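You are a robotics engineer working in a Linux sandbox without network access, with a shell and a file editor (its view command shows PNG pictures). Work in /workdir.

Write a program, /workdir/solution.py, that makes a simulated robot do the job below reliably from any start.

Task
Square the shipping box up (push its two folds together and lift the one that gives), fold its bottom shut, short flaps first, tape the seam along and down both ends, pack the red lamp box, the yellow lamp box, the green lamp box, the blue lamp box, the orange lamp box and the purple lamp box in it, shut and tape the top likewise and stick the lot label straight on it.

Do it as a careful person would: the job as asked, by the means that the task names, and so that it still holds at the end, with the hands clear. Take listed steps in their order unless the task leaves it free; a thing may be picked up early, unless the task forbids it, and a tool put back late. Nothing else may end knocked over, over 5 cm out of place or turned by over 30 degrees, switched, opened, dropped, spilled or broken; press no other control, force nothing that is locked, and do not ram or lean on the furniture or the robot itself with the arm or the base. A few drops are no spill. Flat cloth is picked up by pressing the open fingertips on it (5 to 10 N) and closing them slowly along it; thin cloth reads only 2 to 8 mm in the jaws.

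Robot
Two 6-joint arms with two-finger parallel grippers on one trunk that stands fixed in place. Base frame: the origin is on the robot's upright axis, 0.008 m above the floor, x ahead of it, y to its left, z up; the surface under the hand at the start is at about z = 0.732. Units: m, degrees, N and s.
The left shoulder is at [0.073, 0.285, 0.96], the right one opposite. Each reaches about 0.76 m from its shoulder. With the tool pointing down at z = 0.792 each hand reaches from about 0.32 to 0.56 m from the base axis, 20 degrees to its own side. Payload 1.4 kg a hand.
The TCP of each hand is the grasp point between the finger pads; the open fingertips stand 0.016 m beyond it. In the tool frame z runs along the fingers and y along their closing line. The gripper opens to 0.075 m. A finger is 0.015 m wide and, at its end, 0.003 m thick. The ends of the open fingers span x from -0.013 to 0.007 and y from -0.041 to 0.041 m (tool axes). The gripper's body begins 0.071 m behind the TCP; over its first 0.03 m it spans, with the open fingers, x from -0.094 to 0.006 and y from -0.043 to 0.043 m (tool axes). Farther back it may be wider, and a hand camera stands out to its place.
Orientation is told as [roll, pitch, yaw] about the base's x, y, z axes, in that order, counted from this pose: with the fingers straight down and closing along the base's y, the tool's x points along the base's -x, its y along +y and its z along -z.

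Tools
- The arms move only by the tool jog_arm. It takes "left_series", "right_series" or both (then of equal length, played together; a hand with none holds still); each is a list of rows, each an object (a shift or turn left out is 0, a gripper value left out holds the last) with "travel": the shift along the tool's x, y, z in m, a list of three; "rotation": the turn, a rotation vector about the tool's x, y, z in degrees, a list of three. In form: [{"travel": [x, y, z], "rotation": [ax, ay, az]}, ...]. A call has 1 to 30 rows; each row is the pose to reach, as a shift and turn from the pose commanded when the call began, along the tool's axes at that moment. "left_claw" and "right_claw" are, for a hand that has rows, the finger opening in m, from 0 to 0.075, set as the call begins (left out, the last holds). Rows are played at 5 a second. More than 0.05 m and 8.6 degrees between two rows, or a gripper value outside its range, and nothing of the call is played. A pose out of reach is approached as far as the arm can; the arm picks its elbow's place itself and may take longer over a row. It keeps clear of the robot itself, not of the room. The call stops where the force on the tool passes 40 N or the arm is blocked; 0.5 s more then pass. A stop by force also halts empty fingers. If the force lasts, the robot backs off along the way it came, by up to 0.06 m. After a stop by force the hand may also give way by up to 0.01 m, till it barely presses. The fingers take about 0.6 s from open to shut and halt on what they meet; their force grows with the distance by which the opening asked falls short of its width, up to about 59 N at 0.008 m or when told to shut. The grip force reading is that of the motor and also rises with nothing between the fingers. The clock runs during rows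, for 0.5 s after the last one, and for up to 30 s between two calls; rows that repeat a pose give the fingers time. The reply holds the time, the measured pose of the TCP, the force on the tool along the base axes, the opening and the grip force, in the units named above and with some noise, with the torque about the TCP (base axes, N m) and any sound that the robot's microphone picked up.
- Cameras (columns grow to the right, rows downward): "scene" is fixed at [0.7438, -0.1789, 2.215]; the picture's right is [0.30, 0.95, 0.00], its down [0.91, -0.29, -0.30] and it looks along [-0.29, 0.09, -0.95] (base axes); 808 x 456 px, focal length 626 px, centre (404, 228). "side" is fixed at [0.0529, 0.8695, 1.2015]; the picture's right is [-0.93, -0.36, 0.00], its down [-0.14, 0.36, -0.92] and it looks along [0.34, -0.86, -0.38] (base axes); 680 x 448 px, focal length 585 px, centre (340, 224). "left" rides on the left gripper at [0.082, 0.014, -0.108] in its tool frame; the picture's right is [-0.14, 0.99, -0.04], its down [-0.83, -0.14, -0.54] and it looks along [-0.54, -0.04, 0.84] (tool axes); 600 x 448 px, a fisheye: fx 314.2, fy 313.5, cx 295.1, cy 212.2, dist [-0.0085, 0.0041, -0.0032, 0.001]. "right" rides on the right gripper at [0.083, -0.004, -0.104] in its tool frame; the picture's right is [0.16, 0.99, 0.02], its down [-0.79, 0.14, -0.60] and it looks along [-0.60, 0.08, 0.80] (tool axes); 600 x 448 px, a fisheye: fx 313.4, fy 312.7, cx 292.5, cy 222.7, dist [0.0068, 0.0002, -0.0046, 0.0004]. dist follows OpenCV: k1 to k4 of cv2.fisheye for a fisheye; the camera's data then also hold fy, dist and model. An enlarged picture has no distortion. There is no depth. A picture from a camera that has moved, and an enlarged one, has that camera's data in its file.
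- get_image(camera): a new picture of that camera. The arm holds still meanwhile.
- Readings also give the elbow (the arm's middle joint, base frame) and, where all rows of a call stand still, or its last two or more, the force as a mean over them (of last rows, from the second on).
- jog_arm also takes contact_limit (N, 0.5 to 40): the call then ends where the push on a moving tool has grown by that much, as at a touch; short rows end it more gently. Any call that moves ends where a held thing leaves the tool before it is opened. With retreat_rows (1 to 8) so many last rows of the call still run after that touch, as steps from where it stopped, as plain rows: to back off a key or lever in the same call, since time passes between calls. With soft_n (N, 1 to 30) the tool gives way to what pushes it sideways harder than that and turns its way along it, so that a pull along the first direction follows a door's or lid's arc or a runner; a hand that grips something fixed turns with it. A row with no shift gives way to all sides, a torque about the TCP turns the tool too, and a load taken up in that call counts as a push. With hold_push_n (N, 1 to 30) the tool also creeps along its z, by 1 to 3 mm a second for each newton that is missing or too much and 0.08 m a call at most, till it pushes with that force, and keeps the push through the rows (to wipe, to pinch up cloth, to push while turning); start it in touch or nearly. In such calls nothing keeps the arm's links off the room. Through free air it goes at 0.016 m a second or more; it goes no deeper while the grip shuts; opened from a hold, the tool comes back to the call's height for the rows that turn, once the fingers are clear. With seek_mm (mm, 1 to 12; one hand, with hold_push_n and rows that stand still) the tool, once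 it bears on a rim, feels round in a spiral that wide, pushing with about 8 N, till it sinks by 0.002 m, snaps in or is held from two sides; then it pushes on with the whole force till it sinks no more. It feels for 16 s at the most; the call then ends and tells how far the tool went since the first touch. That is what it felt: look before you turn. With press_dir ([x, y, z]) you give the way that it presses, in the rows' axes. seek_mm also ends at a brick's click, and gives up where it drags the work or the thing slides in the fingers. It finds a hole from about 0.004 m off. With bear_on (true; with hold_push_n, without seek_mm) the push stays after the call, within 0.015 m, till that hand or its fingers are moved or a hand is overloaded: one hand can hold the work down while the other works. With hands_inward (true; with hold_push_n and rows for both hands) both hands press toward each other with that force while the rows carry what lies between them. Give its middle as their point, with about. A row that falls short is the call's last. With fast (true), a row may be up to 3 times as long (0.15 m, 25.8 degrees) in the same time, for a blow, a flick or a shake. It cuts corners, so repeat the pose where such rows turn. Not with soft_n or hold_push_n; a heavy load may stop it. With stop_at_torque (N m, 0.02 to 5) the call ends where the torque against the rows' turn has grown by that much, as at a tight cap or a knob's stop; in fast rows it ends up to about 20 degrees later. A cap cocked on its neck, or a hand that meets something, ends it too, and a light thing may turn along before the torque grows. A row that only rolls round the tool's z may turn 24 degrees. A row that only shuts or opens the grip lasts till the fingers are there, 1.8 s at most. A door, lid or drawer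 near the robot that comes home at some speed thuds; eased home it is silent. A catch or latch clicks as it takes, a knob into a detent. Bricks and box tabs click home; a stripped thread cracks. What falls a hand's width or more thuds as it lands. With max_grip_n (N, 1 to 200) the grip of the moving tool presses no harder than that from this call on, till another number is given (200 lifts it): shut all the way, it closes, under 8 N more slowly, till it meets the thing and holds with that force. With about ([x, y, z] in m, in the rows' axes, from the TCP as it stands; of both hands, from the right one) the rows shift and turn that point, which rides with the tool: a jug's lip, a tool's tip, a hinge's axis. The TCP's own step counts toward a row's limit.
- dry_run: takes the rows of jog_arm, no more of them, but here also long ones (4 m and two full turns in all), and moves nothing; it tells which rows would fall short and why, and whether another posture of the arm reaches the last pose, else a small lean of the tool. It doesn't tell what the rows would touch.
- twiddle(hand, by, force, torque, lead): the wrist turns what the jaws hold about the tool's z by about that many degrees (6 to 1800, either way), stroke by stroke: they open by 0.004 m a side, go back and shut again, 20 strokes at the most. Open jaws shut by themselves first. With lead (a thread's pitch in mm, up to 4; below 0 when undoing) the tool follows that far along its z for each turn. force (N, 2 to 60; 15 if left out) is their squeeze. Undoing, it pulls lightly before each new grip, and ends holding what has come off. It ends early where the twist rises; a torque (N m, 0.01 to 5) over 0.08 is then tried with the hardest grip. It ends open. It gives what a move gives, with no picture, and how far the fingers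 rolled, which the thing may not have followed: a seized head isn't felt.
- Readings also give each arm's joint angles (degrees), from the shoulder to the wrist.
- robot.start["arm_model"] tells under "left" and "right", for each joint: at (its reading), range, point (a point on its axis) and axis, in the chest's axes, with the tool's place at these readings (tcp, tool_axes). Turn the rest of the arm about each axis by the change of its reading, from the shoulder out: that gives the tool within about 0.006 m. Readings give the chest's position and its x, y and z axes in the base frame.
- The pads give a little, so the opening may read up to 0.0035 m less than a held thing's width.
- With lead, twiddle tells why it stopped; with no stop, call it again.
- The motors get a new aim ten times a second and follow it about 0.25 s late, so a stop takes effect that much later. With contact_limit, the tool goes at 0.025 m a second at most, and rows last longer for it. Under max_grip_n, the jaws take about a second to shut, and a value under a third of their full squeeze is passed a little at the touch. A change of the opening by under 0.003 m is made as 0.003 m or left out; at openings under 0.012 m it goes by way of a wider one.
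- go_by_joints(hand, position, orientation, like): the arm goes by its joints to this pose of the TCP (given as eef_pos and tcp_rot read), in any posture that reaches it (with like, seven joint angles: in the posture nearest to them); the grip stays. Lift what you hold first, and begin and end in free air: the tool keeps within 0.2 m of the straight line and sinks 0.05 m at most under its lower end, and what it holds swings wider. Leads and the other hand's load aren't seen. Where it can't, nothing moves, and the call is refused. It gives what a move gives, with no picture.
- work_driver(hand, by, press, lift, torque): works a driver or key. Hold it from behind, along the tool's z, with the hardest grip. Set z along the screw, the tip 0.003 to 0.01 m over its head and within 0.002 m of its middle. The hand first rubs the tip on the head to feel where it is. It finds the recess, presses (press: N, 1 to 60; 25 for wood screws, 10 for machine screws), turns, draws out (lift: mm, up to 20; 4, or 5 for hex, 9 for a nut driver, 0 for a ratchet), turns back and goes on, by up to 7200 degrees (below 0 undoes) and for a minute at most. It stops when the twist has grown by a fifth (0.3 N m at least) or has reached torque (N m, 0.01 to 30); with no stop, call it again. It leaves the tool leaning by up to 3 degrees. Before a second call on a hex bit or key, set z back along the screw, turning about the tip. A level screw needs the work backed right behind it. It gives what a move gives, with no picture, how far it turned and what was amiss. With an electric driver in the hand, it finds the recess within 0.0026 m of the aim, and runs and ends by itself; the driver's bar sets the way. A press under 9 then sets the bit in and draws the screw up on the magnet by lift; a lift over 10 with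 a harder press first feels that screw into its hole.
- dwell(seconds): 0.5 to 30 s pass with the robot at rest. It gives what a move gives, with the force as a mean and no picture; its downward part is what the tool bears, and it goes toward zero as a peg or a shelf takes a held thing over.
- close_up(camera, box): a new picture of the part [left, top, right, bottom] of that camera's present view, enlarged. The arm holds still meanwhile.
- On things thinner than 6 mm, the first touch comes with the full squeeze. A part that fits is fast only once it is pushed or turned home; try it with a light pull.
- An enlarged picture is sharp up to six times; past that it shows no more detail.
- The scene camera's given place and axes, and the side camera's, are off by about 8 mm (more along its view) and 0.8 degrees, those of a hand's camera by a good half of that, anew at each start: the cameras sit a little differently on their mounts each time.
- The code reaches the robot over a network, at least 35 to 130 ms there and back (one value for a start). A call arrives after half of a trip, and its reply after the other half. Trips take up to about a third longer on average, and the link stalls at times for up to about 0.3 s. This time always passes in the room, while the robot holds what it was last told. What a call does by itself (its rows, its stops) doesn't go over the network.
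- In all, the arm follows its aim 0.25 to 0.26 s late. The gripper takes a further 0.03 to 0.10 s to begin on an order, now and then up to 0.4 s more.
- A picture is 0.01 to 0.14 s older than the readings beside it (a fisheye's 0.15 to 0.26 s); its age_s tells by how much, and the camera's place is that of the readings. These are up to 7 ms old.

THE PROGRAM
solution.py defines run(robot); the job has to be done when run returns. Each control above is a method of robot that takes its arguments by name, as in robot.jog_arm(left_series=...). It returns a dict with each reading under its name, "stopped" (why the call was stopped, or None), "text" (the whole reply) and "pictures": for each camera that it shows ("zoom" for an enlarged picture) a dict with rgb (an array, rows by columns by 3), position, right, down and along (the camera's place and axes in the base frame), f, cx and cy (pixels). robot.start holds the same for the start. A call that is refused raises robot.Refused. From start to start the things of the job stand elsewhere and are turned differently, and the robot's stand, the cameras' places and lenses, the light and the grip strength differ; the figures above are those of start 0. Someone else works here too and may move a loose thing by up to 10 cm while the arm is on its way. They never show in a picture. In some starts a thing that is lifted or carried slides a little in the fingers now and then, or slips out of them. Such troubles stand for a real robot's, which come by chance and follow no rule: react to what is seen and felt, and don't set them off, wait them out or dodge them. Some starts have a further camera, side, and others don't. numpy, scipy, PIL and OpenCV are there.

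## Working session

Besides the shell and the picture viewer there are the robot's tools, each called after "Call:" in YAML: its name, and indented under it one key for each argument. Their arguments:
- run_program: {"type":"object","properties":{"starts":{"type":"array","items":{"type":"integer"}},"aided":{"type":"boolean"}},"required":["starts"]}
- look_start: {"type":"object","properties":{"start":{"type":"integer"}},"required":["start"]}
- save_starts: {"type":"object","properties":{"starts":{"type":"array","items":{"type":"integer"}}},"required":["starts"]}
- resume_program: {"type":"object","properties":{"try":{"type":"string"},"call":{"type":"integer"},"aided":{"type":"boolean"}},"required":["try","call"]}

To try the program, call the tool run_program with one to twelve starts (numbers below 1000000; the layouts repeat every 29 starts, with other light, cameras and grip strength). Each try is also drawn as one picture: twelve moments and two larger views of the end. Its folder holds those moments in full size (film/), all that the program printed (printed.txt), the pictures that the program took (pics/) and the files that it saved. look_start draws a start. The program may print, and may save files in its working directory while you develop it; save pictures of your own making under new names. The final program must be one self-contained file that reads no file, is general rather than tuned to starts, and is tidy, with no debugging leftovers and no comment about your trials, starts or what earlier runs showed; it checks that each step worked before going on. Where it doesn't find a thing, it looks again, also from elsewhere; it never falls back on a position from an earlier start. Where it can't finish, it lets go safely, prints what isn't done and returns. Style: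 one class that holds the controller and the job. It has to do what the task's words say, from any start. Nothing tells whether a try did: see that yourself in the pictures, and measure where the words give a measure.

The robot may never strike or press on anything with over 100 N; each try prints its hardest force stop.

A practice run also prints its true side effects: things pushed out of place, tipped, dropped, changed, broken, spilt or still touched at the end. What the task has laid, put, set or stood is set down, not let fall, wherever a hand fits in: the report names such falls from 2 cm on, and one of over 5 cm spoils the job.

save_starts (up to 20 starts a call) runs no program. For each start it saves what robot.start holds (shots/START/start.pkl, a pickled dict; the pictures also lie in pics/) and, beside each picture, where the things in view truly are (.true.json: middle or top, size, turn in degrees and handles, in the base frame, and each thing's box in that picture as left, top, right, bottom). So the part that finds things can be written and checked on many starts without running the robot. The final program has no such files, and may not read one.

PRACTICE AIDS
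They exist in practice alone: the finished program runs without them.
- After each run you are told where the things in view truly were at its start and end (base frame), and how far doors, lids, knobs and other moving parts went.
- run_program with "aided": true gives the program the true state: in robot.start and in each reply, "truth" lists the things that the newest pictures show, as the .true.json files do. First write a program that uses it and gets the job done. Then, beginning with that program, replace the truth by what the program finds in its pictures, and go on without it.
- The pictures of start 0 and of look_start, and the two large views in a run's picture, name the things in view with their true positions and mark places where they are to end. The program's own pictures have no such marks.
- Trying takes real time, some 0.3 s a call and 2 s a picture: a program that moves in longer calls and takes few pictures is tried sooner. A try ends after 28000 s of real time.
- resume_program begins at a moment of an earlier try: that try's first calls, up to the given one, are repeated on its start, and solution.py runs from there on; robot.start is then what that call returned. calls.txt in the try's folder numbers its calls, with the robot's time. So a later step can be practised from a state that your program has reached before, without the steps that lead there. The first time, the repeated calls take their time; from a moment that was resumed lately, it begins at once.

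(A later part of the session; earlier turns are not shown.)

```bash
cd /workdir; ls runs | tail -15; cat tools/build.py; cat tools/go.py
```

```text
144_start237
144_start238
144_start239
145_start231
145_start235
145_start240
145_start241
145_start242
145_start243
145_start244
145_start245
145_start246
145_start247
145_start248
145_start249
import glob,re
def source(): return ''.join(open(f).read() for f in sorted(glob.glob('/workdir/src/*.py')))
def clean(): return re.sub(r'(?m)^ *(P|self\.short|self\.peek|self\.peek_ends)\(.*\n','',source())
def load():
    import types,sys
    m=types.ModuleType('sol'); open('/tmp/sol.py','w').write(source()); exec(compile(source(),'/tmp/sol.py','exec'),m.__dict__); sys.modules['sol']=m; return m
if __name__=='__main__': compile(clean(),'s','exec'); open('/workdir/solution.py','w').write(clean())
"""go.py UNTIL [run key]: dev build that does the job's steps up to UNTIL"""
import sys; import dev
st=None
if len(sys.argv)>2: d,n,st=dev.getstate(*sys.argv[2:4]); print(d,n)
open('/workdir/solution.py','w').write(dev.text('d4',st)+f'\nUNTIL={sys.argv[1]}\n')
```

```bash
cd /workdir; ./py tools/build.py; wc solution.py; sed -n 1,420p solution.py
```

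```text
  2226  14439 124268 solution.py
"""Erects, packs, tapes and labels a shipping box with two soft arms.

Units are m, degrees and N. A hand's pose is that of the point between its fingertips.
The box's axes are u (along the seam, to the robot's right), a (across it, away from
the robot) and up.
"""
import itertools
import re
from collections import namedtuple
from contextlib import suppress
from functools import partial
from types import SimpleNamespace

import cv2
import numpy as np
from scipy.optimize import differential_evolution, least_squares
from scipy.spatial.distance import cdist
from scipy.spatial.transform import Rotation

Aim = namedtuple("Aim", "p R force moment")
Block = namedtuple("Block", "centre R half")
Flap = namedtuple("Flap", "crease outward along slope skew")

X, Y, Z = np.eye(3)
ZERO = np.zeros(3)
HANDS = ("left", "right")
OTHER = {"left": "right", "right": "left"}
SIDE = {"left": 1, "right": -1}

# The robot.
JOINTS = [0, 1, 3, 4, 5, 6]
STIFFNESS = np.array([80, 80, 80, 10, 10, 10])  # N m per radian
SAG = np.array([[0, 0.26, 0, 0, 0, 0], [0, 0.15, 0.15, 0, 0, 0], [0, 0.04, 0.04, 0.4, 0, 0]])  # under each level link
DOWN = np.diag([-1.0, 1.0, -1.0])
TIP = 0.016
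OPEN = 0.075
FINGER_TAPER = 13
BENT_ELBOW = 24
BLOCKED = 0.011  # a hand that stays this far above its aim stands on something
MAP_CORNER, MAP_CELL = np.array([0, -1]), 0.005

# The things.
LENGTH, WIDTH, HEIGHT, FLAP, BOARD = 0.22, 0.15, 0.111, 0.075, 0.004
ON_FLAPS, ON_BOTTOM = 0.1875, 0.115  # the height of its rim
RIGHT_FLAP, LEFT_FLAP = (Flap(np.array([0.112 * side, 0, -BOARD]), side * X, Y, 25, 32) for side in (1, -1))
BACK_FLAP, FRONT_FLAP = Flap(np.array([-0.068, 0.077, 0]), Y, X, 20, 55), Flap(np.array([-0.068, -0.077, 0]), -Y, X, 25, 55)
FOLDS = np.array([[-LENGTH / 2 - 0.001, 0], [LENGTH / 2 + WIDTH + 0.002, 0]])
SQUARING = np.array([0.42, 0.07, -88])  # where the two hands have the most room on the flat carton
LAMP_SIDE, LAMP_HEIGHT, LAMP_WEIGHT = 0.046, 0.085, 0.4
HUES = {"red": 0, "yellow": 51, "green": 133, "blue": 220, "orange": 27, "purple": 267}
SLOTS = [(along, across) for across in (0.046, -0.018) for along in (-0.068, 0.068, 0)]
LABEL, FEEDER = np.array([0.06, 0.09, 0]), np.array([0.12, 0.118, 0.075])
PAPER = np.array([1.08, 1.14, 1.3])  # its colour against that of the card
GUN_HALF, GUN_WEIGHT, GUN_CENTRE = 0.029, 4.7, np.array([0.05, 0.01, 0])
HANDLE = Block(np.array([-0.064, 0, 0]), np.eye(3), np.array([0.064, 0.011, 0.016]))
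HUB, ROLLER = np.array([0.059, 0.029, 0]), np.array([0.166, -0.037, 0])


def vec(*values):
    return np.array(values, float)


def unit(v):
    return v / np.linalg.norm(v, axis=-1, keepdims=True)


def mix(angle, first, second):
    """The direction that lies angle degrees from first toward second."""
    return np.cos(np.radians(angle)) * first + np.sin(np.radians(angle)) * second


def spin(rotation_vector):
    return Rotation.from_rotvec(np.array(rotation_vector, float), degrees=True).as_matrix()


def unspin(R):
    return Rotation.from_matrix(R).as_rotvec(degrees=True)


def frame(z, y):
    """Axes with this z and a y as near to the given one as can be."""
    z = unit(z)
    y = unit(y - z * (y @ z))
    return np.stack([np.cross(y, z), y, z], 1)


def wrap(angle, period=360):
    return (angle + period / 2) % period - period / 2


def heading(v):
    return np.degrees(np.arctan2(v[1], v[0]))


def angle_about(first, second, axis):
    return np.degrees(np.arctan2(np.cross(first, second) @ axis, first @ second))


def aim(p, R, force=ZERO, at=None):
    """A pose of a hand, with the force that it exerts at its tip or at another point."""
    return Aim(p, R, force, ZERO if at is None else np.cross(at - p, force))


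def shifted(goal, by):
    """An aim that lies by this much from another, without its force."""
    return aim(goal.p + by, goal.R)


def alike(first, second, distance=0.015, angle=12):
    return np.linalg.norm(first.p - second.p) < distance and np.linalg.norm(unspin(first.R @ second.R.T)) < angle


def title(name):
    return name + " lamp box" * (name in HUES)


def corners(block):
    signs = np.array(list(itertools.product((-1, 1), repeat=3)))
    return block.centre + signs * block.half @ block.R.T


def rod(start, end, radius):
    """Balls (x, y, z, radius) that fill a rod."""
    count = int(np.ceil(np.linalg.norm(np.subtract(end, start)) / max(0.012, radius))) + 1
    return np.c_[np.linspace(start, end, count), np.full(count, radius)]


def wire(blocks):
    """Small balls along the edges of blocks."""
    balls = []
    for block in blocks:
        ticks = [np.linspace(-1, 1, int(half / 0.012) + 2) if half > 0.003 else [0] for half in block.half]
        points = np.array([point for point in itertools.product(*ticks)
                           if sum(abs(t) == 1 or len(line) == 1 for t, line in zip(point, ticks)) > 1])
        balls.append(np.c_[block.centre + points * block.half @ block.R.T, np.full(len(points), 0.002)])
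    return np.vstack(balls)


def block_gap(balls, block):
    """The least distance from a block of each set of balls."""
    over = np.abs(block.R.T @ balls.reshape(-1, 4).T[:3] - (block.centre @ block.R)[:, None]) - block.half[:, None]
    distances = np.linalg.norm(np.maximum(over, 0), axis=0) + np.minimum(over.max(0), 0)
    return (distances.reshape(balls.shape[:-1]) - balls[..., 3]).min(-1)


def ball_gap(balls, others):
    """The least distance from the other balls of each set of balls."""
    distances = cdist(others[:, :3], balls.reshape(-1, 4)[:, :3])
    distances -= others[:, 3:]
    return (distances.min(0).reshape(balls.shape[:-1]) - balls[..., 3]).min(-1)


class BoxPacker:
    """The controller and the job."""

    def __init__(self, robot):
        self.robot = robot
        self.reply = robot.start
        self.random = np.random.default_rng(0)
        self.arms = {hand: self.read_arm(hand) for hand in HANDS}
        for hand, arm in self.arms.items():
            model = robot.start["arm_model"][hand]
            axes = np.array(model["tool_axes"]).T
            tip = np.add(model["tcp"], robot.start["chest position"]) + TIP * axes[:, 2]
            arm.zero = arm.sign * (self.joints_for(hand, tip, axes)[0] - np.array(model["at"])[JOINTS])
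            self.take_measured_as_commanded(hand)
        self.lenses = dict(robot.start["pictures"])
        self.camera_errors = {camera: np.zeros(6) for camera in self.lenses}
        self.mounts = {camera: self.mount_of(camera, picture) for camera, picture in self.lenses.items()}
        self.card = {}
        self.heard = []
        self.table = 0.74
        self.clutter = []
        self.inland = None
        self.places = {}
        self.home = None
        self.fallen = None
        self.fold_heights = itertools.cycle((0.01, 0.0115, 0.0085, 0.0105, 0.013))
        self.firmness = 1
        self.rim = ON_FLAPS
        self.flaps = 0, 0, 0, 0
        self.obstacles = {
            "robot": [Block(vec(0.02, 0, 0.84), np.eye(3), vec(0.135, 0.455, 0.035)),
                      Block(vec(-0.05, 0, 1.3), np.eye(3), vec(0.074, 0.074, 0.45))],
            "room": [Block(vec(0.8, 0, 0.42), np.eye(3), vec(0.6, 1, 0.42)),
                     Block(vec(1.1, 0, 0.5), np.eye(3), vec(0.5, 1, 0.5)),
                     Block(vec(0, -1.12, 1), np.eye(3), vec(2, 0.5, 1))]}

    # ------------------------------------------------------------------ the arms' geometry

    def read_arm(self, hand):
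        """Link lengths and joint ranges from the robot's own model of an arm."""
        model = self.robot.start["arm_model"][hand]
        chest = np.array(self.robot.start["chest position"])
        points, axes = np.array(model["point"])[JOINTS] + chest, unit(np.array(model["axis"])[JOINTS])
        tool = np.array(model["tool_axes"]).T
        wrist = points[5] + axes[5] * ((points[4] - points[5]) @ axes[5])
        links = np.diff([*points[1:4], wrist], axis=0)
        low, high = np.array(model["range"], float)[JOINTS].T
        low[2] = BENT_ELBOW
        return SimpleNamespace(
            base=vec(*points[0, :2], points[1, 2]), shoulder=np.linalg.norm((points[1] - points[0])[:2]),
            links=np.linalg.norm(np.cross(links, axes[1]), axis=1),
            wrist=tool.T @ (wrist - chest - model["tcp"]) - TIP * Z, low=low + 1.5, high=high - 1.5,
            sign=np.sign([axes[0, 2], 1, 1, 1, axes[4] @ np.cross(axes[1], links[2]), axes[5] @ tool[:, 2]]),
            zero=np.zeros(6), offsets=np.zeros(6), shift=ZERO, claw=OPEN, load=None)

    def chain(self, hand, q):
        """Joint points, joint axes, tip and tool axes at the joint angles q (one posture or many)."""
        arm = self.arms[hand]
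        g = np.moveaxis(arm.zero + arm.sign * q, -1, 0)[..., None]
        out, across = mix(g[0], X, Y), mix(g[0], Y, -X)
        points = [arm.base + 0 * out, arm.base + arm.shoulder * out]
        for length, pitch in zip(arm.links, np.cumsum(g[1:4], axis=0)):
            along = mix(pitch, out, -Z)
            points.append(points[-1] + length * along)
        fifth = np.cross(across, along)
        z = mix(g[4], along, np.cross(fifth, along))
        x = mix(g[5], fifth, np.cross(z, fifth))
        R = np.stack([x, np.cross(z, x), z], -1)
        axes = np.stack([Z + 0 * out, across, across, across, fifth, z], -2) * arm.sign[:, None]
        return np.stack(points + points[-1:], -2), axes, points[-1] - R @ arm.wrist, R

    def joints_for(self, hand, p, R):
        """The joint angles at which a pose is read, and the room left to the joints' ends."""
        arm = self.arms[hand]
        wrist = p + R @ arm.wrist - arm.base
        azimuth = heading(wrist)
        out, across, z = mix(azimuth, X, Y), mix(azimuth, Y, -X), R[:, 2]
        along = unit(z - across * (z @ across))
        fifth = np.cross(across, along)
        upper, fore, last = arm.links
        reach = wrist - last * along - arm.shoulder * out
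        span = np.linalg.norm(reach)
        rise = heading((reach @ out, reach[2]))
        first, second = (np.degrees(np.arccos(np.clip((a * a + span * span - b * b) / (2 * a * span), -1, 1)))
                         for a, b in ((upper, fore), (fore, upper)))
        pitches = np.diff([0, -rise - first, second - rise, heading((along @ out, -along[2]))])
        g = vec(azimuth, *pitches, angle_about(along, z, fifth), angle_about(fifth, R[:, 0], z))
        middle = (arm.low + arm.high) / 2
        q = middle + wrap(arm.sign * (g - arm.zero) - middle)
        return q, min((q - arm.low).min(), (arm.high - q).min()) + 500 * min(0, upper + fore - span)

    def errors(self, hand, q):
        """How far the joints truly stand from their readings: by their zero errors and by sagging."""
        arm = self.arms[hand]
        pitches = np.cumsum((arm.zero + arm.sign * q)[..., 1:4], -1)
        return arm.offsets + np.cos(np.radians(pitches)) @ SAG

    def posture(self, hand, pose):
        """Like joints_for, for a pose that the hand is truly to take."""
        arm = self.arms[hand]
        q, room = self.joints_for(hand, pose[0] - arm.shift, pose[1])
        beyond = room - min((q - arm.low).min(), (arm.high - q).min())
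        q = q - self.errors(hand, q)
        return q, min((q - arm.low).min(), (arm.high - q).min()) + beyond

    def pose_at(self, hand, q):
        """Where the hand truly is when its joints read q."""
        arm = self.arms[hand]
        p, R = self.chain(hand, q + self.errors(hand, q))[2:]
        return aim(p + arm.shift, R)

    def read_pose(self, hand):
        R = Rotation.from_euler("xyz", self.reply[hand + "_tcp_rot"], degrees=True).as_matrix() @ DOWN
        return self.reply[hand + "_eef_pos"] + TIP * R[:, 2], R

    def joints(self, hand):
        return self.joints_for(hand, *self.read_pose(hand))[0]

    def pose(self, hand):
        return self.pose_at(hand, self.joints(hand))

    def above_aim(self, hand):
        return self.pose(hand).p[2] - self.arms[hand].goal.p[2]

    def opening(self, hand):
        return self.reply[hand + "_gripper_width"]

    def give(self, hand, q, goal):
        """How far the soft joints give under the aim's force and the hand's load."""
        points, axes, p, R = self.chain(hand, q + self.arms[hand].offsets)
        moments = np.cross(p - points, goal.force) + goal.moment
        load = self.arms[hand].load
        if load:
            moments += np.cross(p + R @ load.centre - points, load.weight * Z)
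        return np.degrees((axes * moments).sum(1) / STIFFNESS)

    def command(self, hand, goal):
        """The joint command for an aim. Out of reach, the tool leans to keep its working point in place."""
        arm = self.arms[hand]
        q, _ = self.posture(hand, goal)
        give = self.give(hand, q, goal)
        low, high = np.maximum(arm.low, arm.low - give), np.minimum(arm.high, arm.high - give)
        if (q < low).any() or (q > high).any():
            def miss(trial):
                p, R = self.pose_at(hand, trial)[:2]
                point = arm.load.point if arm.load else ZERO
                return np.r_[1000 * (p - goal.p + (R - goal.R) @ point), 0.25 * unspin(R @ goal.R.T)]
            q = least_squares(miss, np.clip(q, low + 0.1, high - 0.1), bounds=(low, high), max_nfev=25).x
        return np.clip(q + self.give(hand, q, goal), arm.low, arm.high)

    def room(self, hand, goal):
        """The degrees left to the joints' ends at an aim."""
        arm = self.arms[hand]
        q, room = self.posture(hand, goal)
        q = q + self.give(hand, q, goal)
        return min(room, (q - arm.low).min(), (arm.high - q).min())

    def leaned(self, hand, goal, axis, angles):
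        """The aim with the tool turned about an axis by the first of these angles that leaves the joints room."""
        best, most = goal, -np.inf
        for angle in angles:
            trial = goal._replace(R=spin(angle * axis) @ goal.R)
            room = self.room(hand, trial)
            if room > most:
                best, most = trial, room
            if room > 9:
                break
        return best

    def balls(self, hand, q, claw=None, loaded=True):
        """Balls that fill an arm, its hand and what that holds (one posture or many)."""
        arm = self.arms[hand]
        half = (arm.claw if claw is None else claw) / 2
        parts = [rod((-0.044, 0, -0.186), (-0.044, 0, -0.116), 0.031), [(0.088, 0, -0.129, 0.022)],
                 rod((-0.02, 0, -0.141), (0.07, 0, -0.131), 0.008)]
        parts += [rod((x, -0.033, -0.096), (x, 0.033, -0.096), 0.011) for x in (-0.004, -0.044, -0.084)]
        for side in (-1, 1):
            outline = vec((0.003, half + 0.02, -0.082), (0.003, half + 0.0015, -0.002),
                          (-0.006, half + 0.0015, -0.002), (-0.048, half + 0.008, -0.053),
                          (-0.092, half + 0.012, -0.075), (0.003, half + 0.02, -0.082)) * (1, side, 1)
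            parts += [rod(start, end, 0.0025)[1:] for start, end in zip(outline, outline[1:])]
        parts = np.vstack(parts + ([arm.load.balls] if arm.load and loaded else []))
        points, axes, p, R = self.chain(hand, q + arm.offsets)
        shoulder, elbow, forearm, wrist = (points[..., i, :] for i in range(1, 5))
        crook = elbow + 0.074 * mix(43, unit(forearm - elbow), np.cross(unit(forearm - elbow), axes[..., 1, :]))
        motor = wrist + 0.068 * np.cross(unit(wrist - forearm), axes[..., 1, :])
        links = np.concatenate([[shoulder - 0.05 * Z], np.linspace(shoulder, elbow, 7), np.linspace(crook, forearm, 7),
                                np.linspace(wrist, motor, 3)])
        centres = np.concatenate([np.moveaxis(links, 0, -2), p[..., None, :] + parts[:, :3] @ np.swapaxes(R, -1, -2)], -2)
        radii = np.r_[[0.045] * 8, 0.064, [0.039] * 6, [0.028] * 3, parts[:, 3]]
        return np.concatenate([centres + arm.shift, np.broadcast_to(radii, centres.shape[:-1])[..., None]], -1)

    @staticmethod
    def on_map(field, points):
        cells = np.clip(np.round((points[..., :2] - MAP_CORNER) / MAP_CELL).astype(int), 0, np.array(field.shape) - 1)
        return field[cells[..., 0], cells[..., 1]]

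    def gaps(self, balls, ignore=()):
        """How far sets of balls keep from each obstacle."""
        gaps = [block_gap(balls, block) for name, blocks in self.obstacles.items() if name not in ignore
                for block in blocks]
        for field, height in self.clutter:
            above = np.maximum(balls[..., 2] - self.table - height, 0)
            gaps.append((np.hypot(self.on_map(field, balls), above) - balls[..., 3]).min(-1))
        return gaps

    def gap(self, balls, ignore=()):
        return np.min(self.gaps(balls, ignore), 0)

    def clearances(self, hand, q, ignore=(), claw=None, touch=()):
        """How far postures keep from each obstacle, from the arm itself and from the space that the other arm needs.

        The fingers and what they hold may touch the obstacles named in touch.
        """
        balls = self.balls(hand, q, claw)
        apart = np.linalg.norm(balls[..., :8, None, :3] - balls[..., None, 18::2, :3], axis=-1)
        gaps = [*self.gaps(balls[..., 2:, :], (*ignore, *touch)),
                (apart - balls[..., :8, 3:] - balls[..., None, 18::2, 3]).min((-1, -2))]
        body = balls[..., balls.reshape(-1, *balls.shape[-2:])[0, :, 3] > 0.005, :]
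        gaps += [block_gap(body, block) for name in touch for block in self.obstacles[name]]
        if "arm" not in ignore:
            gaps.append(ball_gap(balls, self.balls(OTHER[hand], self.arms[OTHER[hand]].commanded)) - 0.02)
        return np.array(gaps)

    def clearance(self, hand, q, *options):
        return self.clearances(hand, q, *options).min(0)

    def ease(self, hand, aims, ignore=(), claw=None, touch=("table",)):
        """How well a hand can take these aims: 1 with room to spare, below 0 where it can't."""
        room = min(self.room(hand, goal) for goal in aims)
        if room < -15:
            return room / 5
        gap = self.clearance(hand, np.array([self.posture(hand, goal)[0] for goal in aims]), ignore, claw, touch).min()
        return min(1, room / 8) / 2 + min(1, gap / 0.015) / 2 + min(0, room / 8, gap / 0.008)

    def ease_of_both(self, steps, ignore):
        return min(self.ease(hand, [aims[hand] for aims in steps], ("arm", *ignore), 0) for hand in HANDS)

    # ------------------------------------------------------------------ moving

    def call(self, tool, **arguments):
        reply = getattr(self.robot, tool)(**arguments)
        if "left_eef_pos" in reply:
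            self.reply = reply
        self.heard += str(reply.get("heard", "")).replace(",", " ").split()
        return reply

    @staticmethod
    def expect(condition, trouble):
        if not condition:
            raise RuntimeError(trouble)

    @staticmethod
    def insist(attempt, trouble, times=3):
        """Repeats an attempt till it gives a result."""
        for _ in range(times):
            result = attempt()
            if result:
                return result
        raise RuntimeError(trouble)

    def take_measured_as_commanded(self, hand):
        arm, q = self.arms[hand], self.joints(hand)
        arm.goal, arm.in_step = self.pose(hand), False
        arm.commanded = q + self.bears(hand) * self.give(hand, q, arm.goal)

    def play(self, rows, claws=None, jolts=0, pace=1, **options):
        """Plays joint commands, as many for one hand as for the other. After so many stops by force, it still goes on."""
```

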